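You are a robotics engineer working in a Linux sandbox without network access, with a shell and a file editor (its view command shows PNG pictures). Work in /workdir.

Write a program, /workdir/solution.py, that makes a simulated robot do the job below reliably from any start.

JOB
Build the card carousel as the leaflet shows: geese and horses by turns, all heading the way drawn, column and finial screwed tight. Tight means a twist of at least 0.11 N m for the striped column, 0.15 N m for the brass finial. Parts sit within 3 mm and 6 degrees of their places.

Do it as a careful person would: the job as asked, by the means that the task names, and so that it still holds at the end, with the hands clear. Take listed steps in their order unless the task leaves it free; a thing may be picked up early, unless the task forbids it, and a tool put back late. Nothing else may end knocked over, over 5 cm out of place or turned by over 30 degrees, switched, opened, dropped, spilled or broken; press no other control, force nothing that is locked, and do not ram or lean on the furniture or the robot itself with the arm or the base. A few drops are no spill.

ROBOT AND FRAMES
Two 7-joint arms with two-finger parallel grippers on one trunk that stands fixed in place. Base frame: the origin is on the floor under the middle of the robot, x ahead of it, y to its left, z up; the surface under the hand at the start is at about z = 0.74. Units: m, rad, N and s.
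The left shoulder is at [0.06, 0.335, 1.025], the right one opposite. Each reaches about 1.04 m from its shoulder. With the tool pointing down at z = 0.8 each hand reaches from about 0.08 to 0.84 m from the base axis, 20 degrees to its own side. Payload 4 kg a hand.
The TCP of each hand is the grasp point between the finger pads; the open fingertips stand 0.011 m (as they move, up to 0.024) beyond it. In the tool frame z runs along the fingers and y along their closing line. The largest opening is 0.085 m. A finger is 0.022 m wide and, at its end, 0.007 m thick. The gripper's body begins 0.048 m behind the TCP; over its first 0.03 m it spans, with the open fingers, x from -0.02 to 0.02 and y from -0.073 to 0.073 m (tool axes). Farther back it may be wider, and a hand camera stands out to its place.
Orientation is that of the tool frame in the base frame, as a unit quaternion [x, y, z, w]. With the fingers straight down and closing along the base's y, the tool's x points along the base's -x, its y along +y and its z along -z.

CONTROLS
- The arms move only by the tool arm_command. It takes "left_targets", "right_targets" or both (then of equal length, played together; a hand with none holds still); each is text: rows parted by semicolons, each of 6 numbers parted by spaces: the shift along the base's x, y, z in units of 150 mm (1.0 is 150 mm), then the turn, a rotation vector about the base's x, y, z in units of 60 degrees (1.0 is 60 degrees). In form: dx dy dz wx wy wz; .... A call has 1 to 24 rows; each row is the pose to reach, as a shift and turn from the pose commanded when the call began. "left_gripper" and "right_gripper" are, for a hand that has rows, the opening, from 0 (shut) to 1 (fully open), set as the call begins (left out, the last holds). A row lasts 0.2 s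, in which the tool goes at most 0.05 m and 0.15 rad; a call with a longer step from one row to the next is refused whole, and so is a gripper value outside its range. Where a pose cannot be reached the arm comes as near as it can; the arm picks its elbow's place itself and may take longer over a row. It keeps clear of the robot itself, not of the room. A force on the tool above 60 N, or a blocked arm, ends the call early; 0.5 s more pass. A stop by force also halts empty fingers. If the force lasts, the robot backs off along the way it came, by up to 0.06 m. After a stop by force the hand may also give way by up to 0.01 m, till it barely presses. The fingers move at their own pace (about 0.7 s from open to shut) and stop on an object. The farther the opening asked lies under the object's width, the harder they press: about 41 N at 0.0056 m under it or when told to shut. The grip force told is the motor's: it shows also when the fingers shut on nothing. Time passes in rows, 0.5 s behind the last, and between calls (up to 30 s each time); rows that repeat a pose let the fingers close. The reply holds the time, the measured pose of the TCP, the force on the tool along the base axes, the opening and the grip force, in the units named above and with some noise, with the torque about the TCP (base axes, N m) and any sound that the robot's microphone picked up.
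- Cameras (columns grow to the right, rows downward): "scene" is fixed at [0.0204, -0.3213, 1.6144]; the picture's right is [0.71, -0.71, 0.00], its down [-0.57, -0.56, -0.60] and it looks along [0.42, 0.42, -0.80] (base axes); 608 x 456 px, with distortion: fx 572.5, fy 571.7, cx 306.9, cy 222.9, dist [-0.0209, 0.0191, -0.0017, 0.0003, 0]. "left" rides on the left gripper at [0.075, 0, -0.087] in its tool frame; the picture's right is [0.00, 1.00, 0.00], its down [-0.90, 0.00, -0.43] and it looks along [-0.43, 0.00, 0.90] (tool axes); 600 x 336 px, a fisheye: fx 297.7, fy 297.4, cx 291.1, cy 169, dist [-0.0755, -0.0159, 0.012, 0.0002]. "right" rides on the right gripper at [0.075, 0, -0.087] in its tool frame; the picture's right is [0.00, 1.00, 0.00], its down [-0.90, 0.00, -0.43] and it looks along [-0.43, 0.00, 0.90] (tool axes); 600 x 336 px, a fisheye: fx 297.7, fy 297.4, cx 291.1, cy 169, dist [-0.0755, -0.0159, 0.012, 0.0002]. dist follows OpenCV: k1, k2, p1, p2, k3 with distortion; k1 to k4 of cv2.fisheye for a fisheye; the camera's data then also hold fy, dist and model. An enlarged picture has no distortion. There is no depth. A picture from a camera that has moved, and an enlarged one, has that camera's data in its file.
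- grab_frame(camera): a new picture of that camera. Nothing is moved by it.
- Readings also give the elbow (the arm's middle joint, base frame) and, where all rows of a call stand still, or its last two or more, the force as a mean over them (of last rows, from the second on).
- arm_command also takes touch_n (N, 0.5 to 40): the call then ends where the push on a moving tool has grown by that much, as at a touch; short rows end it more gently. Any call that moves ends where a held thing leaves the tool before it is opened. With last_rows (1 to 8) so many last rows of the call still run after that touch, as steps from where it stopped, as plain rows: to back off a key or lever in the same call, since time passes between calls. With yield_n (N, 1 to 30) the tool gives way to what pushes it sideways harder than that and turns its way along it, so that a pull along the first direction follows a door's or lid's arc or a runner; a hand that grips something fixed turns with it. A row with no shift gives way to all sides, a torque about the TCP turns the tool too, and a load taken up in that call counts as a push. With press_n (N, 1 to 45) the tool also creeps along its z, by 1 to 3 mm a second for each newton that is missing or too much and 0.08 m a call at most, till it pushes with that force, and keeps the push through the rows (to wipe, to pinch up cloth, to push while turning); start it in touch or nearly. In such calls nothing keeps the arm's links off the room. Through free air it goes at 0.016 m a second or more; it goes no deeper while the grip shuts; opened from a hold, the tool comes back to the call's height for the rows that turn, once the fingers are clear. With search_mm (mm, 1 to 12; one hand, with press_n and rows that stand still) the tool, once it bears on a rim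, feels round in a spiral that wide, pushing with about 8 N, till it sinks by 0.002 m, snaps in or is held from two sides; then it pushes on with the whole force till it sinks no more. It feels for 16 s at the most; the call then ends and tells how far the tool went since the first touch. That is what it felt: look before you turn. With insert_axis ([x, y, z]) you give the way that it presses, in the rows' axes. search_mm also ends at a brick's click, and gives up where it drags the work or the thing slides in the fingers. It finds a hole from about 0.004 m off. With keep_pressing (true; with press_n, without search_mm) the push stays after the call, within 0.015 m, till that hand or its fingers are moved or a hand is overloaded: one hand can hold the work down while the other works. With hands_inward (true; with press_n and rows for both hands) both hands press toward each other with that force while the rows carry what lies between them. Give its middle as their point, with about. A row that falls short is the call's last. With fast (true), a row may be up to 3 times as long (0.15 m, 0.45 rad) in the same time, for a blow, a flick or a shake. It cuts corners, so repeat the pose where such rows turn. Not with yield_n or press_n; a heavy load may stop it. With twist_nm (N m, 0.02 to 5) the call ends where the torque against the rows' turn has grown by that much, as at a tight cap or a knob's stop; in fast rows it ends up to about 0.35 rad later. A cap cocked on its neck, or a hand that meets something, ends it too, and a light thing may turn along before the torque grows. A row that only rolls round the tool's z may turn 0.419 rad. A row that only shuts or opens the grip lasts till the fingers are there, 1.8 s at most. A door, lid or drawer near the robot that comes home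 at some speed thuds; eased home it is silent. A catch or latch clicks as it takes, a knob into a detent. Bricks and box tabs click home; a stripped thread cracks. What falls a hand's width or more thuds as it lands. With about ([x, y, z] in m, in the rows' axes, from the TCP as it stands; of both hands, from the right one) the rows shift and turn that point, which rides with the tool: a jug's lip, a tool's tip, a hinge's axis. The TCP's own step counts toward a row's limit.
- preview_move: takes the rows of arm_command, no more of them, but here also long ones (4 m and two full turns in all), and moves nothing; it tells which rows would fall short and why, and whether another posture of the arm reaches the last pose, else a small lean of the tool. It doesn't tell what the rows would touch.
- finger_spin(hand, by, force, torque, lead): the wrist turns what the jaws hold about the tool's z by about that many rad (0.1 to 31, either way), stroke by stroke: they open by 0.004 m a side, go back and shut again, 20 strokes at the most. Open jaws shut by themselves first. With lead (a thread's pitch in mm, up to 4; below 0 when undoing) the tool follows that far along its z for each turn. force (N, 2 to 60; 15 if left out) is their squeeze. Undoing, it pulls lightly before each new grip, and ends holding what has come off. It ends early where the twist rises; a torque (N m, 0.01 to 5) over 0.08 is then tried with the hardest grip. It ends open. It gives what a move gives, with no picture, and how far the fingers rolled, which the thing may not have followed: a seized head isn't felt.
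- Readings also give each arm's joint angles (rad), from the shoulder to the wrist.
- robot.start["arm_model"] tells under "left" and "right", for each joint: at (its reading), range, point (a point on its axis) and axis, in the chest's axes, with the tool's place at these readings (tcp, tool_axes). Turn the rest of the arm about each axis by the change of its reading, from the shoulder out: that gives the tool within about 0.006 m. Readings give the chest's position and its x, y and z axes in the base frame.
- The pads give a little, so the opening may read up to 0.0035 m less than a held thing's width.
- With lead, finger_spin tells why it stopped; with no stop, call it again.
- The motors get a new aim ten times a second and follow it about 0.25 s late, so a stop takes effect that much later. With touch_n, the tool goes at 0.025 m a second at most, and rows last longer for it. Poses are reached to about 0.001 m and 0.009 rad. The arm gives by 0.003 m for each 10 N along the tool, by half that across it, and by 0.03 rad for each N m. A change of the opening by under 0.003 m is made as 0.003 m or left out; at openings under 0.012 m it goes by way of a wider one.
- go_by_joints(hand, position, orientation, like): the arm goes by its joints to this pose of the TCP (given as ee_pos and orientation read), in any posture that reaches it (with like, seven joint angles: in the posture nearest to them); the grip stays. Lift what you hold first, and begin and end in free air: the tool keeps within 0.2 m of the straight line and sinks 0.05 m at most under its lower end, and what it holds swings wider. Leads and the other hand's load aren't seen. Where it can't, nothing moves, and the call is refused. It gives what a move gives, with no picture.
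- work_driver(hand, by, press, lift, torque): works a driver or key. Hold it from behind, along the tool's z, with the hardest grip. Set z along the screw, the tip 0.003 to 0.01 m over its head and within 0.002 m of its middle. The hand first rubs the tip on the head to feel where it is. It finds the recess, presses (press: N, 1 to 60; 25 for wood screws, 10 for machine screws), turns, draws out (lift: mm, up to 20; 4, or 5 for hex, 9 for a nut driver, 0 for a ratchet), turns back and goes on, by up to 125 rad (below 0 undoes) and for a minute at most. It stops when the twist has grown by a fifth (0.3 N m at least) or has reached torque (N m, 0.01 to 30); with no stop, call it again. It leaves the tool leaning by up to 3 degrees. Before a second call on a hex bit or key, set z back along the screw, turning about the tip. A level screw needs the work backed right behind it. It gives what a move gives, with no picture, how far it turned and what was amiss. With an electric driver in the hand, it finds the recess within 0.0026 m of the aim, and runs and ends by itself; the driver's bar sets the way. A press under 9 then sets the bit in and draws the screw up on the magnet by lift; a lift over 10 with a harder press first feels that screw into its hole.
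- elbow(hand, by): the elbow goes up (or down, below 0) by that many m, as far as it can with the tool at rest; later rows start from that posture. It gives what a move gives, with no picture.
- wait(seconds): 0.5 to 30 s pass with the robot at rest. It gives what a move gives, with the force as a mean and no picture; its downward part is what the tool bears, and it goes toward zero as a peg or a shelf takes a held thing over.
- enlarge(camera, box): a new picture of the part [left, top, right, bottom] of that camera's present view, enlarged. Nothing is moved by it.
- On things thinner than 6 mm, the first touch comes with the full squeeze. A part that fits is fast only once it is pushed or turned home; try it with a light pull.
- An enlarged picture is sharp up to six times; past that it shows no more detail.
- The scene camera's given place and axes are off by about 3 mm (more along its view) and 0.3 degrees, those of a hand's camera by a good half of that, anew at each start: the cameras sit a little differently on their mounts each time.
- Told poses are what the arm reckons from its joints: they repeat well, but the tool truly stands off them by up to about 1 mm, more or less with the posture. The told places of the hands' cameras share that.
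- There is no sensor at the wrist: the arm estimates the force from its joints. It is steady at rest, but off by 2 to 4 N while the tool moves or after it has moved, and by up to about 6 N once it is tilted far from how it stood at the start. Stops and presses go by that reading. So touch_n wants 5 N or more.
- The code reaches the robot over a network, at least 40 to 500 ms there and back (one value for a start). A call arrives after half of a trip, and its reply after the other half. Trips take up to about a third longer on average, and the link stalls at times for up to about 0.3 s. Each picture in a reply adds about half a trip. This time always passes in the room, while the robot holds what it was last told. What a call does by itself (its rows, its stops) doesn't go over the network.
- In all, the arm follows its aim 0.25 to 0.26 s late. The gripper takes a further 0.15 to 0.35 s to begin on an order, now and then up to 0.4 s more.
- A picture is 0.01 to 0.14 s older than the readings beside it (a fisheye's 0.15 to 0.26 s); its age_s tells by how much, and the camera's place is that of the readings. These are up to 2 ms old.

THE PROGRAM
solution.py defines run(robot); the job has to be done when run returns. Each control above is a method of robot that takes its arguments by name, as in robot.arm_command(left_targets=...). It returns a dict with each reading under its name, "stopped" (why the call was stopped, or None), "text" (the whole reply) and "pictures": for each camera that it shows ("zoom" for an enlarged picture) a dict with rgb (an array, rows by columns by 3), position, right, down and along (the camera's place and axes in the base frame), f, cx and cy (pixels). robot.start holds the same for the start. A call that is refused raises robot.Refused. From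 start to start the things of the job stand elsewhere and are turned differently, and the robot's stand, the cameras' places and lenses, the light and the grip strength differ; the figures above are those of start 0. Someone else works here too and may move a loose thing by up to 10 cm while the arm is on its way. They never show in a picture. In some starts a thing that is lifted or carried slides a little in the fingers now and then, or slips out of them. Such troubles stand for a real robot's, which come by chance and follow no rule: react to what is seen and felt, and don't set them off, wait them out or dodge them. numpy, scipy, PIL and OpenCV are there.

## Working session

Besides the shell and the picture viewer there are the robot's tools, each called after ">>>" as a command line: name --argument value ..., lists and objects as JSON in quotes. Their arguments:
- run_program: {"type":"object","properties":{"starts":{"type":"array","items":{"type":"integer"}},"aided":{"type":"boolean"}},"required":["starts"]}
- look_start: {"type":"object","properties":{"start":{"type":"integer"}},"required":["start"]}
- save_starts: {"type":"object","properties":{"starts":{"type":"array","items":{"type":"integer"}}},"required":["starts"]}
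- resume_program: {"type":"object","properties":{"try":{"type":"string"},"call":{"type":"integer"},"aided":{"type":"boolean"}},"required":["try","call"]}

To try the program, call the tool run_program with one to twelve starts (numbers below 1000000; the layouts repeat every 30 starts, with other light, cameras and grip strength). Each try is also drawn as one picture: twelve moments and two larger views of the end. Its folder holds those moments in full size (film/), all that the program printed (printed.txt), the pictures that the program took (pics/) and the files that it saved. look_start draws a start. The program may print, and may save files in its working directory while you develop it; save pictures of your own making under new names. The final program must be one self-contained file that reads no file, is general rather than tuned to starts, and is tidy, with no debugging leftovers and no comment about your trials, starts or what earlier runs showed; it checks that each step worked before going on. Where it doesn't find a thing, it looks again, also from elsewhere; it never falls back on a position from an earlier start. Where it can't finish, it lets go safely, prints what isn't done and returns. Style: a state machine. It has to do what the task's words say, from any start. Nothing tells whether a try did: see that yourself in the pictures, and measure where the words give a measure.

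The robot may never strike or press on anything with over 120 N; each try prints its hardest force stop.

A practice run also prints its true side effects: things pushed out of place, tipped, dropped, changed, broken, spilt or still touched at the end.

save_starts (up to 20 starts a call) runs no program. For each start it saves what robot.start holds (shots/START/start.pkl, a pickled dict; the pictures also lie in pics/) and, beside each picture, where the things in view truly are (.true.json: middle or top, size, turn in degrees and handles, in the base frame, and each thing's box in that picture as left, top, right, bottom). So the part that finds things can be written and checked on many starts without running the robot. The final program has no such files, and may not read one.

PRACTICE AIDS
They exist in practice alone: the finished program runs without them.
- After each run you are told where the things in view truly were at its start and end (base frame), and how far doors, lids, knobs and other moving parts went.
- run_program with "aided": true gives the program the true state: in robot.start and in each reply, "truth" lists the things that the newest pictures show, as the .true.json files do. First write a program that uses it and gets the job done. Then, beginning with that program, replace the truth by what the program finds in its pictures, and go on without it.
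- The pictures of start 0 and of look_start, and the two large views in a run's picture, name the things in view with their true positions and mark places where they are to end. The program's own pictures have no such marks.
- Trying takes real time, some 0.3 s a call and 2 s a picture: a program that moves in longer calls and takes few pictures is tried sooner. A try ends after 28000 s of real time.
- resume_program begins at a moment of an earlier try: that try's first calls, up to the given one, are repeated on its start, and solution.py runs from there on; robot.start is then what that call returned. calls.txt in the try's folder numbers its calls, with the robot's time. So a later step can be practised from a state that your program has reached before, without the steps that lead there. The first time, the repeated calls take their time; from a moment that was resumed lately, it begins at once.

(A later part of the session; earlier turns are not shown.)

```bash
cd /workdir && cat src/20_shapes.py src/25_kinds.py src/30_hand.py
```

```text
# ---------------------------------------------------------------- the parts' shapes
# A part's origin is the middle of its foot, and its z points up as it is mounted.

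def base_shape(eye):
    return circle(BASE_HEIGHT - BASE_BEVEL, BASE_RADIUS, 120)


def shaft_shape(eye):
    """The tip of the spindle or of the column's rod, with the origin at its end."""
    return np.concatenate([circle(-SHAFT_BEVEL, SHAFT_RADIUS, 20), flanks(eye, SHAFT_RADIUS, -10 * MM, -2 * MM, 8)])


def washer_shape(eye):
    return np.concatenate([circle(WASHER_HEIGHT, WASHER_RADIUS, 40), circle(WASHER_HEIGHT, BORE_RADIUS, 16)])


def slot_shape(eye):
    """A slot in the deck, in the frame of the figure that stands in it."""
    corners = np.array([(1, 1), (-1, 1), (-1, -1), (1, -1), (1, 1)]) * [SLOT_LENGTH / 2, SLOT_WIDTH / 2]
    return polygon(np.column_stack([corners, np.full(5, TAB_LENGTH)]), 1.5 * MM)


# The figures' seats in the deck's frame: they head anticlockwise, as seen from above.
SEATS = [Pose(SLOT_CIRCLE * heading(a) + (DECK_HEIGHT - TAB_LENGTH) * EZ).spun(a + np.pi / 2) for a in degrees(0, 360, 60)]


def deck_shape(eye):
    hub_top = DECK_HEIGHT + DECK_HUB_HEIGHT
    return np.concatenate([circle(DECK_HEIGHT, DECK_RADIUS, 70), circle(hub_top, DECK_HUB_RADIUS, 24)]
                          + [placed(slot_shape(eye)[::2], seat) for seat in SEATS])


def column_shape(eye):
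    tip = COLUMN_HEIGHT + ROD_LENGTH - SHAFT_BEVEL
    return np.concatenate([facing_arc(eye, 0, COLUMN_RADIUS, 12), flanks(eye, COLUMN_RADIUS, 0, COLUMN_HEIGHT, 16),
                           upper_rim(eye, COLUMN_HEIGHT, COLUMN_RADIUS, 12), upper_rim(eye, tip, SHAFT_RADIUS, 5),
                           flanks(eye, SHAFT_RADIUS, COLUMN_HEIGHT + 3 * MM, tip - MM, 10)])


def canopy_shape(eye):
    return np.concatenate([circle(CANOPY_RIM, CANOPY_RADIUS, 70), circle(CANOPY_HEIGHT, CANOPY_HUB_RADIUS, 24),
                           circle(CANOPY_HEIGHT, BORE_RADIUS, 12)])


def socket_shape(eye):
    """The finial's top with the hole for the flag, with the origin in the hole's mouth."""
    return np.concatenate([circle(0, FINIAL_TOP_RADIUS, 20), circle(0, FINIAL_BORE, 16)])


def finial_shape(eye):
    return np.concatenate([raised(socket_shape, FINIAL_HEIGHT)(eye), flanks(eye, FINIAL_RADIUS, 0, FINIAL_WAIST, 4),
                           facing_arc(eye, 0, FINIAL_RADIUS, 14)])


def in_plane(*corners):
    """Points in the plane of a flat part, from millimetres along its x and z."""
    return np.array([(x, 0, z) for x, z in corners]) * MM


def card(corners, thickness=FIGURE_THICKNESS, spacing=2.5 * MM):
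    """The shape of a flat piece; its edge runs anticlockwise through the corners, seen from -y."""
    edge = polygon(corners, spacing)

    def shape(eye):
        edge_seen = dot(np.cross(edge[:, 1], -EY), eye - edge[:, 0]) > 0
        return np.concatenate([placed(edge[edge_seen | (side * eye[1] > thickness / 2)], Pose(side * thickness / 2 * EY))
                               for side in (-1, 1)])
    return shape


def both_sides(corners):
    """The shapes of an edge on the x side of a figure's pole, and of its mirror image."""
    return card(corners, spacing=1.5 * MM), card(corners[::-1] * [-1, 1, 1], spacing=1.5 * MM)


SHOULDER_AND_POLE = joined(*both_sides(in_plane((11, 9.6), (11, 14.6), (3.5, 14.6), (3.5, 37))),
                           card(in_plane((3.5, 59), (3.5, 101.6), (-3.5, 101.6), (-3.5, 59))))
GOOSE_BODY = in_plane((-23, 58.6), (-19, 49.6), (-18.7, 46.6), (-16, 41.6), (-10, 38.6), (-2.5, 37.2), (5, 38.6),
                      (11, 42.1), (13.2, 47.1), (12.3, 50.6), (15, 57.6), (14.7, 65.1), (17.2, 66.6), (23, 67.4),
                      (16.5, 71.1), (13, 73), (9.5, 71.6), (8.2, 67.6), (8.5, 58.6), (7, 54.9), (4, 56.4), (-3, 57.2),
                      (-10, 56.3), (-16, 52.9), (-23, 58.6))
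HORSE_BODY = in_plane((-20.7, 42.4), (-16, 48.1), (-14, 44.6), (-20.3, 29.6), (-18.7, 27.6), (-13, 35.6), (-10.5, 42.9),
                      (-2, 41.3), (8, 43.1), (14, 40.1), (13.3, 31.9), (15.2, 30.3), (17, 31.6), (17.8, 41.1),
                      (12.5, 45.2), (13, 48.6), (12.7, 51.6), (15.2, 59.8), (20.7, 57.9), (23.3, 61.1), (21.5, 64.4),
                      (13.3, 69.3), (9.7, 74.1), (9.2, 67.1), (7.3, 64.6), (4.5, 56.3), (-2, 57.2), (-9, 56.3),
                      (-14.5, 53.6), (-17.5, 53.4), (-22.5, 44.4), (-20.7, 42.4))


def tab_shape(eye):
    """The foot of a figure, seen edge on."""
    side = np.sign(eye[0])
    tip = millimetres((5.5, -1.5, 2.5), (5.5, -0.6, 0), (5.5, 0.6, 0), (5.5, 1.5, 2.5)) * [side, 1, 1]
    tip[[0, 3], 0] = 7 * MM * side
    sides = [line(millimetres(11 * side, y, 9.6), millimetres(11 * side, y, 14.6), 5) for y in (-1.6, 1.6)]
    return np.concatenate([polygon(tip, 0.4 * MM)] + sides)


def beyond_tab(eye):
    """Where the sides of a figure seen edge on would run on, past its tab."""
    x = 5.5 * np.sign(eye[0])
    return np.concatenate([line(millimetres(x, y, -1), millimetres(x, y, -5), 5) for y in (-1.5, 1.5)])


def flag_shape(eye):
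    pennant = card(in_plane((2.5, 22.5), (25.5, 30.5), (2.5, 38.5)), 1.5 * MM, 2 * MM)
    return np.concatenate([flanks(eye, FLAG_RADIUS, 13 * MM, FLAG_LENGTH - 2 * MM, 14), pennant(eye),
                           facing_arc(eye, FLAG_LENGTH - MM, FLAG_RADIUS, 8, far=True)])


def flag_foot_shape(eye):
    return np.concatenate([flanks(eye, FLAG_RADIUS, 2 * MM, 20 * MM, 10), facing_arc(eye, MM, FLAG_RADIUS, 12)])


def beyond_flag_foot(eye):
    return flanks(eye, FLAG_RADIUS, -6 * MM, -2 * MM, 5)


# ---------------------------------------------------------------- the kinds of parts

class Prism:
    """A solid along z: a rectangle with these half sides, widened all round by the radius."""

    def __init__(self, low, high, radius=0.0, half=(0, 0), x=0.0):
        self.low, self.high, self.radius, self.half, self.x = low, high, radius, np.array(half), x

    def distance(self, points):
        """How far points lie outside it."""
        x, y, z = points.T
        x, y = np.maximum(np.abs(x - self.x) - self.half[0], 0), np.maximum(np.abs(y) - self.half[1], 0)
        beside = np.maximum(np.sqrt(x * x + y * y) - self.radius, 0)
        beyond = np.maximum(np.maximum(self.low - z, z - self.high), 0)
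        return np.sqrt(beside * beside + beyond * beyond)

    def surface(self, spacing=12 * MM):
        corners = np.array([(1, 1, 0), (-1, 1, 0), (-1, -1, 0), (1, -1, 0), (1, 1, 0)]) * np.append(self.half, 0)
        rim = (ring(0, self.radius, max(8, int(6 * self.radius / spacing))) if self.radius
               else np.concatenate([corners[1:], polygon(corners, spacing)[:, 0]]))
        levels = np.linspace(self.low, self.high, int((self.high - self.low) / (1.5 * spacing)) + 2)
        return np.concatenate([rim + [self.x, 0, z] for z in levels])


def ring(z, radius, count):
    return circle(z, radius, count)[:, 0]


def rings(count, *levels):
    """Points on circles about z, each given in millimetres as its height and radius."""
    return np.concatenate([ring(z * MM, radius * MM, count) for z, radius in levels])


def on_axis(*heights):
    return np.outer(heights, EZ) * MM


def fingertip_reach(opening):
    """How far the fingertips stand beyond the TCP; they swing out on a link as they shut."""
    return np.sqrt(57.5 ** 2 - (opening / MM / 2 - 5.5) ** 2) * MM - 33 * MM


def grips(width, lowest, inset, tilts, yaws=range(0, 360, 15), x=0.0):
    """Poses of the tool that hold a thing this wide with no finger lower than lowest, as (cost, pose).

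    The tool's axis meets the upright through x at inset behind the fingertips. The first tilt is liked best.
    """
    choices = []
    for tilt in np.array(tilts) * DEG:
        z = lowest + inset * np.cos(tilt) + FINGER_WIDTH / 2 * abs(np.sin(tilt))
        back = Pose((inset - fingertip_reach(width)) * EZ)
        choices += [(0.7 * abs(tilt - tilts[0] * DEG), Pose([x, 0, z], tool_axes(yaw * DEG, tilt)) @ back) for yaw in yaws]
    return choices


LAID = Pose(R=turn(90 * DEG * EY))  # a round part on its side, with its top towards x


def lying_grips(radius, along):
    """Grips on a round part that lies on its side: upright ones, and such that can stand it up."""
    return [(0.3 * cost + shallow + 1.5 * abs(roll), LAID.inverse() @ pose.turned(roll * EX, np.zeros(3)))
            for shallow, lowest in ((0, 2 * MM - radius), (0.3, -0.6 * radius))
            for yaw, tilts in ((0, (-45, -55, -35, -20, 0, 15, 30)), (180, (0, -30, -15, 20)))
            for cost, pose in grips(2 * radius, lowest, 0.7 * radius, tilts, (yaw,), along)
            for roll in degrees(-20, 21, 10)]


@dataclass(eq=False)
class Kind:
    """What is known of a part before it is seen."""
    name: str
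    shape: Callable
    patches: list                       # its colours
    solids: list                        # its bulk
    seat: float                         # the height of its foot in the carousel
    rests: tuple = (MAT_Z,)             # heights at which its foot may be found
    period: float = 0.0                 # the turn after which it looks alike; 0 if it is round
    width: float = 0.0                  # between the fingers
    grips: list = field(default_factory=list)
    lying_grips: list = field(default_factory=list)
    socket: Callable = None             # the shape of what it is put on or in, with the origin at the mouth
    mouth: float = 0.0                  # the height of that mouth
    foot: Callable = None               # for a slim part, the shape of the end that goes in
    beyond_foot: Callable = None
    twist: float = 0.0                  # the least twist that counts as tight, in N m

    def __post_init__(self):
        self.surface = np.concatenate([solid.surface() for solid in self.solids])
        self.height = self.surface[:, 2].max()
        self.middle = self.height / 2 * EZ
        self.size = np.linalg.norm(self.surface - self.middle, axis=1).max()
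        self.radius = np.linalg.norm(self.surface[:, :2], axis=1).max()

    def standing(self, step):
        """The ways in which it may stand over the origin, by steps of turn."""
        return [Pose(z * EZ).spun(yaw) for z in self.rests for yaw in np.arange(0, self.period or step, step)]

    def lying(self, step, floors=((MAT_Z + TABLE_Z) / 2,)):
        """The ways in which it may lie with its middle over the origin."""
        return [Pose((z + self.width / 2) * EZ).spun(yaw) @ LAID @ Pose(-self.middle)
                for z in floors for yaw in np.arange(0, 2 * np.pi, step) if self.lying_grips]


def figure(name, body, colour, points):
    patches = [Patch(colour, points, 0.7), Patch("gold yellow", on_axis(24, 32, 68, 80, 94), 0.6),
               Patch("wood", millimetres((12, 6, 10), (-12, 6, 10), (12, -6, 10), (-12, -6, 10))),
               Patch("white pink", in_plane((-12, 68), (-14, 80), (14, 86)), wanted=False),
               Patch("white pink wood", rings(8, (30, 30)), 0.8, wanted=False)]
    solids = [Prism(0, TAB_LENGTH + FIGURE_HEIGHT, half=millimetres(3.5, 1.5)),
              Prism(27 * MM, 74 * MM, half=millimetres(23, 1.5))]
    return Kind(name, joined(SHOULDER_AND_POLE, card(body)), patches, solids, DECK_TOP - TAB_LENGTH,
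                rests=(HOLDER_TOP - TAB_LENGTH,), period=2 * np.pi, width=FIGURE_THICKNESS,
                grips=grips(FIGURE_THICKNESS, 76 * MM, 17 * MM, (30, 20, 25, 35), (0, 180)),
                socket=raised(slot_shape, -TAB_LENGTH), mouth=DECK_TOP, foot=tab_shape, beyond_foot=beyond_tab)


BASE = Kind(
    "base", base_shape,
    [Patch("mint", np.concatenate([rings(16, (20, 70)), rings(4, (20, 35))])),
     Patch("mint", rings(16, (20, 83)), wanted=False), Patch("gold yellow", on_axis(35, 45, 55), 0.6)],
    [Prism(0, BASE_HEIGHT, BASE_RADIUS), Prism(BASE_HEIGHT, BASE_HEIGHT + SPINDLE_LENGTH, SHAFT_RADIUS)], MAT_Z)

WASHER = Kind(
    "washer", washer_shape,
    [Patch("blue", rings(8, (4, 11))), Patch("blue", rings(8, (4, 22)), wanted=False)],
    [Prism(0, WASHER_HEIGHT, WASHER_RADIUS)], BASE_TOP, rests=(MAT_Z + 8 * MM, MAT_Z),
    width=2 * WASHER_RADIUS, grips=grips(2 * WASHER_RADIUS, 0.3 * MM, 0, (0,)), socket=shaft_shape, mouth=SPINDLE_TOP)

DECK = Kind(
    "deck", deck_shape,
    [Patch("yellow", np.concatenate([rings(16, (10, 64)), rings(6, (10, 32))])),
     Patch("yellow", rings(16, (10, 78)), wanted=False)],
    [Prism(0, DECK_HEIGHT, DECK_RADIUS), Prism(DECK_HEIGHT, DECK_HEIGHT + DECK_HUB_HEIGHT, DECK_HUB_RADIUS)],
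    BASE_TOP + WASHER_HEIGHT, period=60 * DEG, width=2 * DECK_HUB_RADIUS,
    grips=grips(2 * DECK_HUB_RADIUS, DECK_HEIGHT + 2 * MM, 6 * MM, (0, -10, -20)), socket=shaft_shape, mouth=SPINDLE_TOP)

COLUMN = Kind(
    "column", column_shape,
    [Patch("red pink white", rings(4, (5, 8), (26, 8), (51, 8), (76, 8))),
     Patch("red", rings(5, (11, 7), (41, 7), (71, 7)), 0.3), Patch("gold", on_axis(92, 99, 106, 113, 120, 127), 0.6),
     Patch("red pink", np.concatenate([rings(4, (21, 32), (61, 32)), on_axis(-14, 99, 107)]), wanted=False)],
    [Prism(0, COLUMN_HEIGHT, COLUMN_RADIUS), Prism(COLUMN_HEIGHT, COLUMN_HEIGHT + ROD_LENGTH, SHAFT_RADIUS)],
    COLUMN_TOP - COLUMN_HEIGHT, width=2 * COLUMN_RADIUS,
    grips=grips(2 * COLUMN_RADIUS, COLUMN_HEIGHT - 11 * MM, 0, (0,)), lying_grips=lying_grips(COLUMN_RADIUS, 58 * MM),
    socket=shaft_shape, mouth=SPINDLE_TOP, twist=0.11)

GOOSE = figure("goose", GOOSE_BODY, "white", in_plane((-15, 46), (-8, 41), (5, 43), (8, 50), (11.5, 62), (12, 70)))
HORSE = figure("horse", HORSE_BODY, "pink", in_plane((-10, 50), (-2, 46), (7, 49), (11, 60), (17, 63), (-15, 36)))

CANOPY = Kind(
    "canopy", canopy_shape,
    [Patch("red pink white", np.concatenate([rings(16, (9, 72)), rings(7, (23, 40))])),
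     Patch("red", rings(19, (14, 60)), 0.4), Patch("red", rings(19, (6, 86)), wanted=False),
     Patch("yellow", rings(4, (48, 8)), 0.6)],
    [Prism(0, 12 * MM, CANOPY_RADIUS), Prism(12 * MM, 22 * MM, 62 * MM), Prism(22 * MM, 32 * MM, 40 * MM),
     Prism(32 * MM, CANOPY_HEIGHT, CANOPY_HUB_RADIUS)],
    CANOPY_TOP - CANOPY_HEIGHT, width=2 * CANOPY_HUB_RADIUS,
    grips=grips(2 * CANOPY_HUB_RADIUS, CANOPY_HEIGHT - CANOPY_HUB_HEIGHT + 1 * MM, 6 * MM, (0, -10, -20)),
    socket=shaft_shape, mouth=ROD_TOP)

FINIAL = Kind(
    "finial", finial_shape,
    [Patch("gold yellow", np.concatenate([rings(6, (7, 7)), rings(3, (21, 4))])), Patch("gold", rings(6, (9, 6)), 0.5),
     Patch("yellow wood", rings(10, (7, 21)), wanted=False)],
    [Prism(0, FINIAL_WAIST, FINIAL_RADIUS), Prism(FINIAL_WAIST, FINIAL_HEIGHT, FINIAL_TOP_RADIUS)],
    CANOPY_TOP, width=2 * FINIAL_RADIUS, grips=grips(2 * FINIAL_RADIUS, 2 * MM, 0, (0,)),
    socket=shaft_shape, mouth=ROD_TOP, twist=0.15)

FLAG = Kind(
    "flag", flag_shape,
    [Patch("blue", in_plane((6, 28), (6, 33), (12, 30.5)), 0.5), Patch("wood", on_axis(18, 26, 34, 42, 50), 0.6),
     Patch("wood", rings(6, (11, 8))), Patch("wood blue", rings(8, (11, 26)), 0.8, wanted=False)],
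    [Prism(0, FLAG_LENGTH, FLAG_RADIUS), Prism(22 * MM, 39 * MM, half=millimetres(12, 1), x=14 * MM)],
    FINIAL_TOP - FLAG_DEPTH, period=2 * np.pi, width=2 * FLAG_RADIUS,
    grips=grips(2 * FLAG_RADIUS, 36 * MM, 12 * MM, (20, 10, 30), (0, 180)),
    socket=socket_shape, mouth=FINIAL_TOP, foot=flag_foot_shape, beyond_foot=beyond_flag_foot)

FIGURES = (GOOSE, HORSE)
STEPS = [WASHER, DECK, COLUMN] + 3 * [GOOSE] + 3 * [HORSE] + [CANOPY, FINIAL, FLAG]


# ---------------------------------------------------------------- the hands

def finger_surfaces(opening):
    """Points on each of the two fingers, in the tool's axes."""
    heights = np.arange(0, 50, 7) * MM
    thickness = np.interp(heights, millimetres(0, 15, 22, 45), millimetres(7, 8, 15, 28))
    half_width = np.interp(heights, millimetres(25, 60), millimetres(11, 20))
    finger = np.array([(x * half, opening / 2 + y, fingertip_reach(opening) - height)
                       for height, thick, half in zip(heights, thickness, half_width)
                       for x in np.linspace(-1, 1, 5) for y in (0, thick)])
    return finger, finger * [1, -1, 1]


@lru_cache(maxsize=64)
def hand_surface(opening):
    """Points on a gripper, its camera and its wrist, in the tool's axes."""
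    links = [Prism(z, z, half=(15 * MM, shut + (73 * MM - shut) * opening / FULL_OPENING))
             for z, shut in millimetres((-37, 40), (-48, 50), (-62, 62), (-78, 62))]
    body = [Prism(-78 * MM, -37 * MM, half=millimetres(20, 38)), Prism(-200 * MM, -78 * MM, 45 * MM),
            Prism(-130 * MM, -78 * MM, half=millimetres(28, 25), x=72 * MM)]
    wrist = Prism(-360 * MM, -200 * MM, 60 * MM)
    return np.concatenate([*finger_surfaces(opening), *(link.surface(8 * MM) for link in links),
                           *(solid.surface() for solid in body), wrist.surface(25 * MM)])


class Link:
    """The robot and its newest readings."""

    def __init__(self, robot):
        self.robot = robot
        self.readings = robot.start

    def call(self, control, **arguments):
        try:
            reply = getattr(self.robot, control)(**arguments)
        except self.robot.Refused as refusal:
            raise Trouble(f"{control} was refused: {refusal}") from None
        if "t" in reply:
            self.readings = reply
        return reply


class Hand:
    """One arm, its gripper and its camera."""

    def __init__(self, link, side):
        self.link, self.side = link, side
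        self.sense = 1 if side == "left" else -1
        self.lens = link.robot.start["pictures"][side]
        self.mount_error = np.zeros(6)
        self.rest = Pose([0.30, 0.45 * self.sense, 1.07], tool_axes(150 * DEG * self.sense))

    def reading(self, name):
        return np.array(self.link.readings[f"{self.side}_{name}"])

    @property
    def pose(self):
        return Pose(self.reading("ee_pos"), Rotation.from_quat(self.reading("orientation")).as_matrix())

    @property
    def width(self):
        return float(self.reading("width"))

    def posture(self, pose):
        """With the elbow up: the arm's stretch, and the wrist's swivel, bend and roll at this pose."""
        z = pose.R[..., 2]
        span = pose.p - WRIST_TO_TCP * z - SHOULDER[self.side]
        stretch, side = np.linalg.norm(span, axis=-1), unit(np.cross(EZ, span))
        cosine = np.clip((UPPER_ARM ** 2 + stretch ** 2 - FOREARM ** 2) / (2 * UPPER_ARM * stretch), -1, 1)[..., None]
        forearm = unit(span - UPPER_ARM * (cosine * unit(span) + np.sqrt(1 - cosine ** 2) * np.cross(unit(span), side)))
        hinge = unit(np.cross(forearm, z))
        return (stretch, angle_about(forearm, side, hinge), np.arccos(dot(forearm, z)),
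                angle_about(z, hinge, -pose.R[..., 1]))

    def strain(self, pose):
        """How awkward a pose is for the arm; up to 1 it is reached with ease."""
        stretch, swivel, bend, roll = self.posture(pose)
        return np.max(np.abs([(stretch - 0.5) / 0.22, swivel / 2.0, (bend - 1.1) / 0.85, roll / 3.3]), axis=0)

    def effort(self, pose):
        """The cost of a pose in a plan."""
        strain = self.strain(pose)
        return np.where(strain > 1, np.inf, strain ** 4)

    def path(self, start, goal, step=0.04):
        """Poses from the start to the goal, turning the way round that the wrist allows."""
        def spin(pose):
            return bearing(turn_onto(pose.R[:, 2], -EZ) @ pose.R[:, 1]) - np.pi / 2

        lean = turn_vector(turn_onto(start.R[:, 2], goal.R[:, 2]))
        for swing in sorted(wrap(spin(goal) - spin(start)) + 2 * np.pi * np.array([-1, 0, 1]), key=abs)[:2]:
            count = int(max(np.linalg.norm(goal.p - start.p) / step, (abs(swing) + np.linalg.norm(lean)) / 0.13)) + 1
            poses = [Pose(start.p + s * (goal.p - start.p),
                          turn_onto(-EZ, turn(s * lean) @ start.R[:, 2]) @ tool_axes(spin(start) + s * swing))
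                     for s in np.arange(count + 1) / count]
            rolls = np.unwrap([self.sense * self.reading("joint angles")[6], *self.posture(Pose.stack(poses))[3]])
            if abs(rolls[-1]) < np.pi + (0.3 if abs(swing) < 20 * DEG else 0):
                break
        return poses[1:]

    def send(self, rows, **options):
        """Rows of shifts and turns from the pose last commanded; returns why they were stopped, if they were."""
        units = np.repeat([0.15, 60 * DEG], 3)
        text = ";".join(" ".join(f"{v:.6f}" for v in np.asarray(row) / units) for row in rows)
        return self.link.call("arm_command", **{f"{self.side}_targets": text}, **options)["stopped"]

    def move(self, goal, step=0.04):
        poses = self.path(self.pose, goal, step) + [goal]
        for k in range(0, len(poses), 24):
            here = self.pose
            stopped = self.send([np.append(p.p - here.p, turn_vector(p.R @ here.R.T)) for p in poses[k:k + 24]])
            if stopped:
                raise Trouble(f"the {self.side} arm was stopped: {stopped}")
        if np.linalg.norm(self.pose.p - goal.p) > 5 * MM:
            raise Trouble(f"the {self.side} arm cannot reach {goal.p.round(3)}")

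    def shift(self, by, step=0.02, **options):
        """A straight move from the pose last commanded; returns why it was stopped, if it was."""
        count = int(np.linalg.norm(by) / step) + 1
        for rows in np.array_split(np.tile(np.append(by / count, np.zeros(3)), (count, 1)), -(-count // 24)):
            stopped = self.send(np.cumsum(rows, axis=0), **options)
            if stopped:
                return stopped
        return None

    def roll(self, angle, step, **options):
        """Turns the tool about the upright; returns why it was stopped, if it was."""
        angles = np.linspace(0, angle, int(abs(angle) / step) + 2)
        return self.send([[0, 0, 0, 0, 0, a] for a in (*angles, angle)], **options)

    def grip(self, opening):
        self.send([np.zeros(6)], **{f"{self.side}_gripper": float(np.clip(opening / FULL_OPENING, 0, 1))})

    def glance(self):
        """A whole picture."""
        return View(self.link.call("grab_frame", camera=self.side)["pictures"][self.side], self.mount_error)

    def look(self, point, radius):
        """An enlarged picture of what lies within the radius about the point, without the fingers."""
        local = (self.pose @ CAMERA).inverse().point(point)
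        middle = self.lens["f"] * through_fisheye(local, self.lens["dist"]) + [self.lens["cx"], self.lens["cy"]]
        size = np.array(self.lens["rgb"].shape[1::-1])
        half = np.clip(self.lens["f"] * np.arctan(radius / np.linalg.norm(local)), 45, size.min() / 2)
        middle = np.clip(middle, half, size - half)
        box = [int(round(v)) for v in (*(middle - half), *(middle + half))]
        view = View(self.link.call("enlarge", camera=self.side, box=box)["pictures"]["zoom"], self.mount_error)
        for finger in finger_surfaces(self.width):
            view.blind(view.tool.point(finger))
        return view

    def calibrate(self, views, shape, poses, height):
        """Finds how the camera truly sits on its mount, from views of a round part that stands at this height.

        poses are that part's poses as fitted in each view; returns its true pose.
        """
        edges = [Edges(v, seen_outline(shape, p, v), 3) for v, p in zip(views, poses)]
        start = Pose(at_height(np.mean([p.p for p in poses], 0), height))
        spread = np.array([2 * MM] * 3 + [0.12 * DEG] * 3 + [10 * MM, 10 * MM, 0.1 * MM, 0.03 * DEG, 0.03 * DEG, 0])

        def misfits(values):
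            pose = start.nudged(values[6:] * spread[6:])
            for view in views:
                view.set_mount(values[:6] * spread[:6])
            return np.concatenate([e.misfit(v, seen_outline(shape, pose, v)) for v, e in zip(views, edges)])

        values = least_squares(lambda x: np.append(np.arctan(misfits(x) / 3), x), np.zeros(12)).x
        if np.percentile(np.abs(misfits(values)), 85) > 2.5:
            raise Trouble(f"the {self.side} camera's views of the base do not agree")
        self.mount_error = values[:6] * spread[:6]
        return start.nudged(values[6:] * spread[6:])
```

```bash
cd /workdir && cat src/35_room.py src/40_plan.py
```

```text
# ---------------------------------------------------------------- the room

def on_sheet(*places):
    """Points of the leaflet, from millimetres to the right of its middle and up from its foot."""
    return np.array([(up * np.sin(LEAFLET_LEAN), -right, up * np.cos(LEAFLET_LEAN)) for right, up in places]) * MM


def sectors(first):
    """Points in every other sector of the striped disc that the leaflet shows."""
    return on_sheet(*[(127 + 24 * np.cos(a), 50 + 24 * np.sin(a)) for a in degrees(first, 360, 60)])


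def mat_border(margin):
    """Points along the mat's long sides and along its ends, outside it by the margin."""
    x, y = MAT_HALF + margin
    return (np.concatenate([line((s * x, -y, 0), (s * x, y, 0), 10)[:, 0] for s in (-1, 1)]),
            np.concatenate([line((-x, s * y, 0), (x, s * y, 0), 6)[:, 0] for s in (-1, 1)]))


MAT_PATCHES = ([Patch("green", points, 0.9) for points in mat_border(-6 * MM)]
               + [Patch("green", points, wanted=False) for points in mat_border(6 * MM)])
LEAFLET_PATCHES = [Patch("red", sectors(15), 0.8), Patch("white wood", sectors(45), 0.8),
                   Patch("red pink", on_sheet((-24, 59), (51, 152)), 0.6),
                   Patch("yellow green", on_sheet((-24, 30), (-151, 115), (-50, 115), (51, 115)), 0.7),
                   Patch("white wood", on_sheet(*[(right, up) for right in (-195, -108, 30, 190) for up in (16, 90)]))]
LEAFLET = Prism(0, LEAFLET_LENGTH, half=(30 * MM, LEAFLET_HALF_WIDTH), x=30 * MM)
SHEET = Pose(R=turn(LEAFLET_LEAN * EY))
FAR = 50 * MM
HOLDER = Prism(0, 13 * MM, 11 * MM)
BESIDE_THE_MAT = [(Pose(side * (MAT_HALF[1] + 0.37) * EY), Prism(0, 0.12, half=(0.4, 0.3))) for side in (-1, 1)]


@dataclass(eq=False)
class Part:
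    kind: Kind
    pose: Pose = None  # None while it has not been seen
    mounted: bool = False

    @property
    def middle(self):
        return self.pose.point(self.kind.middle)

    @property
    def top(self):
        return self.pose.point(self.kind.surface)[:, 2].max()

    @property
    def lying(self):
        return self.pose.lean > 45 * DEG


class Room:
    """Where everything is thought to be."""

    def __init__(self):
        self.parts = [Part(BASE, mounted=True)] + [Part(kind) for kind in STEPS]
        self.mat = self.leaflet = None
        self.carousel = Pose()  # on its axis at z = 0, turned as the deck is
        self.holders = []
        self.false_finds = []

    def mounted(self, *kinds):
        return [part for part in self.parts if part.mounted and (part.kind in kinds or not kinds)]

    def loose(self, kind):
        return [part for part in self.parts if part.kind is kind and not part.mounted]

    def add_to_carousel(self, part, pose):
        part.pose, part.mounted = pose, True
        if part.kind is DECK:
            self.carousel = Pose(self.carousel.p, pose.R)

    def move_carousel(self, pose):
        for part in self.mounted():
            part.pose = pose @ self.carousel.inverse() @ (part.pose or Pose(part.kind.seat * EZ))
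        self.carousel = pose

    def on_mat(self, points, margin=0.0):
        return (np.abs(self.mat.inverse().point(points)[..., :2]) < MAT_HALF + margin).all(-1)

    def over_floor(self, points):
        """The least height of the points above mat and table."""
        return (points[..., 2] - np.where(self.on_mat(points, 4 * MM), MAT_Z, TABLE_Z)).min()

    def gap(self, points, without=()):
        """The least distance of the points from everything that stands on the table, up to FAR."""
        if self.mat is None:
            return FAR
        points = points[points[:, 2] < TABLE_Z + LEAFLET_LENGTH + FAR]
        low, high = points.min(0, initial=np.inf) - FAR, points.max(0, initial=-np.inf) + FAR
        solids = [(self.leaflet @ SHEET, LEAFLET)] + [(self.mat @ pose, solid) for pose, solid in BESIDE_THE_MAT]
        solids += [(holder, HOLDER) for holder in self.holders if HOLDER_TOP > low[2]]
        for part in self.parts:
            if part.pose and part not in without and (np.maximum(low - part.middle, part.middle - high) < part.kind.size).all():
                solids += [(part.pose, solid) for solid in part.kind.solids]
        return min(solid.distance((points - pose.p) @ pose.R).min(initial=FAR) for pose, solid in solids)

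    def read(self, survey, in_hand):
        """Takes from a survey where the mat, the leaflet, the carousel and the loose parts are."""
        def best(name, patches, attitudes, allowed=None):
            merit, pose = survey.search(patches, attitudes, allowed)[0]
            if merit < 0.05:
                raise Trouble(f"the {name} is not in sight")
            return pose

        if self.mat is None:
            mat = best("mat", MAT_PATCHES, [Pose(MAT_Z * EZ).spun(a) for a in degrees(-12, 13, 1)])
            self.leaflet = best("leaflet", LEAFLET_PATCHES, [Pose(TABLE_Z * EZ).spun(a) for a in degrees(-20, 21, 1)])
            self.mat = mat
        widest = self.mounted(BASE, DECK, CANOPY)[-1].kind
        axis = best("carousel", widest.patches, [Pose(widest.seat * EZ)], self.on_mat)
        self.move_carousel(Pose(at_height(axis.p, 0), self.carousel.R))
        for kind in dict.fromkeys(STEPS):
            parts = [part for part in self.loose(kind) if part is not in_hand]
            if parts:
                found = survey.search(kind.patches, kind.standing(10 * DEG) + kind.lying(8 * DEG),
                                      lambda points: self.may_lie(kind, points), len(parts))
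                for part, (merit, pose) in zip(parts, found):
                    part.pose = pose if merit > 0.01 else None
        if not self.holders:
            self.holders = [Pose(at_height(part.pose.p, MAT_Z)) for part in self.parts
                            if part.pose and part.kind in (WASHER, GOOSE, HORSE, FLAG)]

    def may_lie(self, kind, points):
        """Whether a loose part can be at these points: near the mat, before the leaflet and off the carousel."""
        on_sheet_plan = self.leaflet.inverse().point(points)
        allowed = (np.abs(self.mat.inverse().point(points)[..., :2]) < MAT_HALF + [0.2, 0.06]).all(-1)
        allowed &= (on_sheet_plan[..., 0] < 0) | (np.abs(on_sheet_plan[..., 1]) > LEAFLET_HALF_WIDTH)
        taken = [(self.carousel.p, BASE_RADIUS)] + [(p, 12 * MM) for other, p in self.false_finds if other is kind]
        for middle, radius in taken:
            allowed &= np.linalg.norm(points[..., :2] - middle[:2], axis=-1) > radius
        return allowed

    def carousel_shape(self):
        """The outlines of the round parts mounted last, in the carousel's frame."""
        stack = [part.kind for part in self.mounted() if part.kind not in FIGURES]
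        shown = {stack[-1]} | {[kind for kind in stack if kind in (BASE, DECK, CANOPY)][-1]}
        return joined(*[raised(kind.shape, kind.seat) for kind in stack if kind in shown])

    def seats(self, kind):
        """The places in the carousel for the next part of this kind, each with a cost."""
        if kind not in FIGURES:
            on_axis_at = Pose(at_height(self.carousel.p, kind.seat))
            return [(0.1 * abs(a) if kind is FLAG else 0.0, on_axis_at.spun(self.mat.yaw - np.pi / 2 + a))
                    for a in degrees(-180, 180, 15)]
        seats = [self.carousel.shifted(DECK.seat * EZ) @ seat for seat in SEATS]
        taken = {int(np.argmin([level_distance(seat.p, part.pose.p) for seat in seats])): part.kind
                 for part in self.mounted(*FIGURES)}
        return [(0.0, seat) for k, seat in enumerate(seats) if k not in taken
                and all((other is kind) == ((k - j) % 2 == 0) for j, other in taken.items())]

    def free_spots(self, part, room):
        """Points on the mat with this much room round them, the nearest to the carousel first."""
        around = np.concatenate([on_axis(5), ring(5 * MM, room - 20 * MM, 16)])
        spots = [p for p in self.mat.point(grid(30 * MM, 0.12 * EX, 0.33 * EY)) if self.gap(p + around, [part]) > 20 * MM]
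        return sorted(spots, key=lambda p: level_distance(p, self.carousel.p))


# ---------------------------------------------------------------- plans

def cheapest(options, further_cost):
    """Of options (cost, ...), the one whose cost plus its further cost is least; None if none is possible."""
    least, choice = np.inf, None
    for cost, *option in sorted(options, key=lambda option: option[0]):
        if cost >= least:
            break
        cost += further_cost(*option)
        if cost < least:
            least, choice = cost, (cost, *option)
    return choice


def tightness(gap, least, easy):
    """The cost of passing something at this distance."""
    return np.inf if gap < least else 2 * max(0.0, (easy - gap) / (easy - least)) ** 2


def turn_between(a, b):
    return np.arccos(np.clip(((a.R * b.R).sum((-1, -2)) - 1) / 2, -1, 1))


def detour(hand, pose):
    return 0.5 * np.linalg.norm(pose.p - hand.pose.p, axis=-1) + 0.04 * turn_between(pose, hand.pose)


def opening_for(kind):
    return kind.width + (14 * MM if kind.width < 10 * MM else 12 * MM)


@dataclass
class Load:
    """A part in a hand."""
    hand: Hand
    part: Part
    held: Pose    # the part in the tool's frame
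    source: Pose  # where it was taken from


class Planner:
    """Chooses hands, grips, places and viewpoints that the arms reach with room to spare."""

    def __init__(self, room):
        self.room = room

    def access(self, part, pose, tool):
        """The cost of bringing an open hand down to a part at this pose, and away again."""
        on_axis_of_carousel = level_distance(pose.p, self.room.carousel.p) < 10 * MM
        without = [part] + (self.room.mounted() if on_axis_of_carousel else [])
        points = tool.point(hand_surface(opening_for(part.kind)))
        if self.room.over_floor(points) < 0:
            return np.inf
        return tightness(min(self.room.gap(points + rise * EZ, without) for rise in (0, 0.03, 0.06)), 2 * MM, 14 * MM)

    def place(self, hand, part, held, places):
        """The best of the places (cost, pose) for a part that is held like this, as (cost, pose)."""
        tools = Pose.stack([pose for _, pose in places]) @ held.inverse()
        rise = np.clip(part.kind.mouth + 40 * MM - places[0][1].p[2], 0.1 if part.kind in FIGURES else 0.05, 0.1)
        effort = np.maximum(hand.effort(tools), hand.effort(tools.shifted(rise * EZ)))
        return cheapest([(cost + e, pose) for (cost, pose), e in zip(places, effort)],
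                        lambda pose: self.access(part, pose, pose @ held.inverse()))

    def transfer(self, hands, part, places):
        """The best way to take a part to one of the places, as (cost, hand, grip); None if there is none."""
        def further_cost(hand, grip):
            cost = self.access(part, part.pose, part.pose @ grip)
            place = cost < np.inf and self.place(hand, part, grip.inverse(), places)
            return cost + place[0] if place else np.inf

        choices = part.kind.lying_grips if part.lying else part.kind.grips
        tools = Pose.stack([part.pose @ grip for _, grip in choices])
        options = []
        for hand in hands:
            costs = np.maximum(hand.effort(tools), hand.effort(tools.shifted(0.08 * EZ))) + 0.3 * detour(hand, tools)
            options += [(cost + dislike, hand, grip) for cost, (dislike, grip) in zip(costs, choices)]
        return cheapest(options, further_cost) if places else None

    def way_stations(self, hands, part):
        """Places on the mat for a part that cannot go to its seat in one grip: upright, or else laid handily."""
        if part.kind.foot:
            return []
        places = [(0.02 * k, Pose(spot).spun(yaw)) for k, spot in enumerate(self.room.free_spots(part, 45 * MM)[:14])
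                  for yaw in degrees(0, 360, 20)]
        if part.lying:
            steep = LAID.inverse() @ Pose(part.kind.middle[2] * EX, tool_axes(0, -45 * DEG))
            for spot in self.room.free_spots(part, part.kind.size + 20 * MM)[:8]:
                for pose in part.kind.lying(30 * DEG, (MAT_Z,)):
                    pose = pose.shifted(at_height(spot, 0))
                    places.append((2.5 + min(hand.effort(pose @ steep) for hand in hands), pose))
        return places

    def viewpoint(self, hands, target, size, part=None, yaws=degrees(0, 360, 15), tilts=(-15, 0, 12, 25)):
        """The best hand and pose from which to look at the target point, as (cost, hand, pose)."""
        def further_cost(hand, pose):
            sight_line = line((pose @ CAMERA).p, target, 24)[:-2, 0]
            in_the_way = part and self.room.gap(sight_line, [part]) < 8 * MM
            return (tightness(self.room.gap(pose.point(hand_surface(hand.width))), 15 * MM, 30 * MM)
                    + (1.0 if in_the_way else 0.0))

        sight = CAMERA.R @ unit([0, -0.14, 1])
        poses = [Pose(target, tool_axes(yaw, tilt * DEG)) @ Pose(-CAMERA.p - (size + 0.16 + farther) * sight)
                 for yaw in yaws for tilt in tilts for farther in (0, 0.05)]
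        stacked = Pose.stack(poses)
        costs = 2 * np.linalg.norm(stacked.p - target, axis=1)
        if part:
            _, across, along = np.abs((stacked.R @ sight) @ part.pose.R).T
            costs += 6 * np.maximum(0, along - np.cos(28 * DEG)) ** 0.5
            if part.kind.period == 2 * np.pi:
                costs += 4 * np.maximum(0, 0.6 - across)
        return cheapest([(cost, hand, pose) for hand in hands
                         for cost, pose in zip(costs + hand.effort(stacked) + detour(hand, stacked), poses)], further_cost)

    def sighting(self, load, axes, target):
        """A pose from which the target point is seen past the load, with these axes if that can be."""
        ahead, aside = (0.03, 0.45) if load.part.kind.radius > 40 * MM else (-0.12, 0.25)
        points = self.hand_and_load(load.hand, load)
        poses = [Pose(target, axes).spun(yaw) @ Pose(-CAMERA.p - distance * sight) for yaw in degrees(-90, 91, 30)
                 for sight in unit([(ahead, aside, 1), (ahead, -aside, 1)]) for distance in np.arange(0.13, 0.36, 0.015)]
        stacked = Pose.stack(poses)
        costs = (load.hand.effort(stacked) + 0.3 * detour(load.hand, stacked) + 1.5 * turn_between(stacked, Pose(R=axes))
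                 + 8 * np.linalg.norm((stacked @ CAMERA).p - target, axis=1))
        return cheapest(zip(costs, poses),
                        lambda pose: tightness(self.room.gap(pose.point(points), [load.part]), 18 * MM, 25 * MM))

    @staticmethod
    def hand_and_load(hand, load):
        points = hand_surface(hand.width)
        return np.concatenate([points, load.held.point(load.part.kind.surface)]) if load and load.hand is hand else points

    def route(self, hand, load, goal):
        """Up, across and down to the goal, as low as is clear."""
        start, points = hand.pose, self.hand_and_load(hand, load)
        for rise in np.arange(0, 0.3, 0.02):
            first, last = (Pose(at_height(p.p, max(p.p[2], min(start.p[2], goal.p[2]) + rise)), p.R) for p in (start, goal))
            if all(self.room.gap(pose.point(points), [load.part] if load else []) > 14 * MM
                   and pose.point(points)[:, 2].min() > MAT_Z + 10 * MM for pose in hand.path(first, last, 0.02)):
                legs = [start, first, last, goal]
                return [b for a, b in zip(legs, legs[1:]) if b is last or np.linalg.norm(b.p - a.p) > 1e-4]
        raise Trouble(f"no clear way for the {hand.side} hand")
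```

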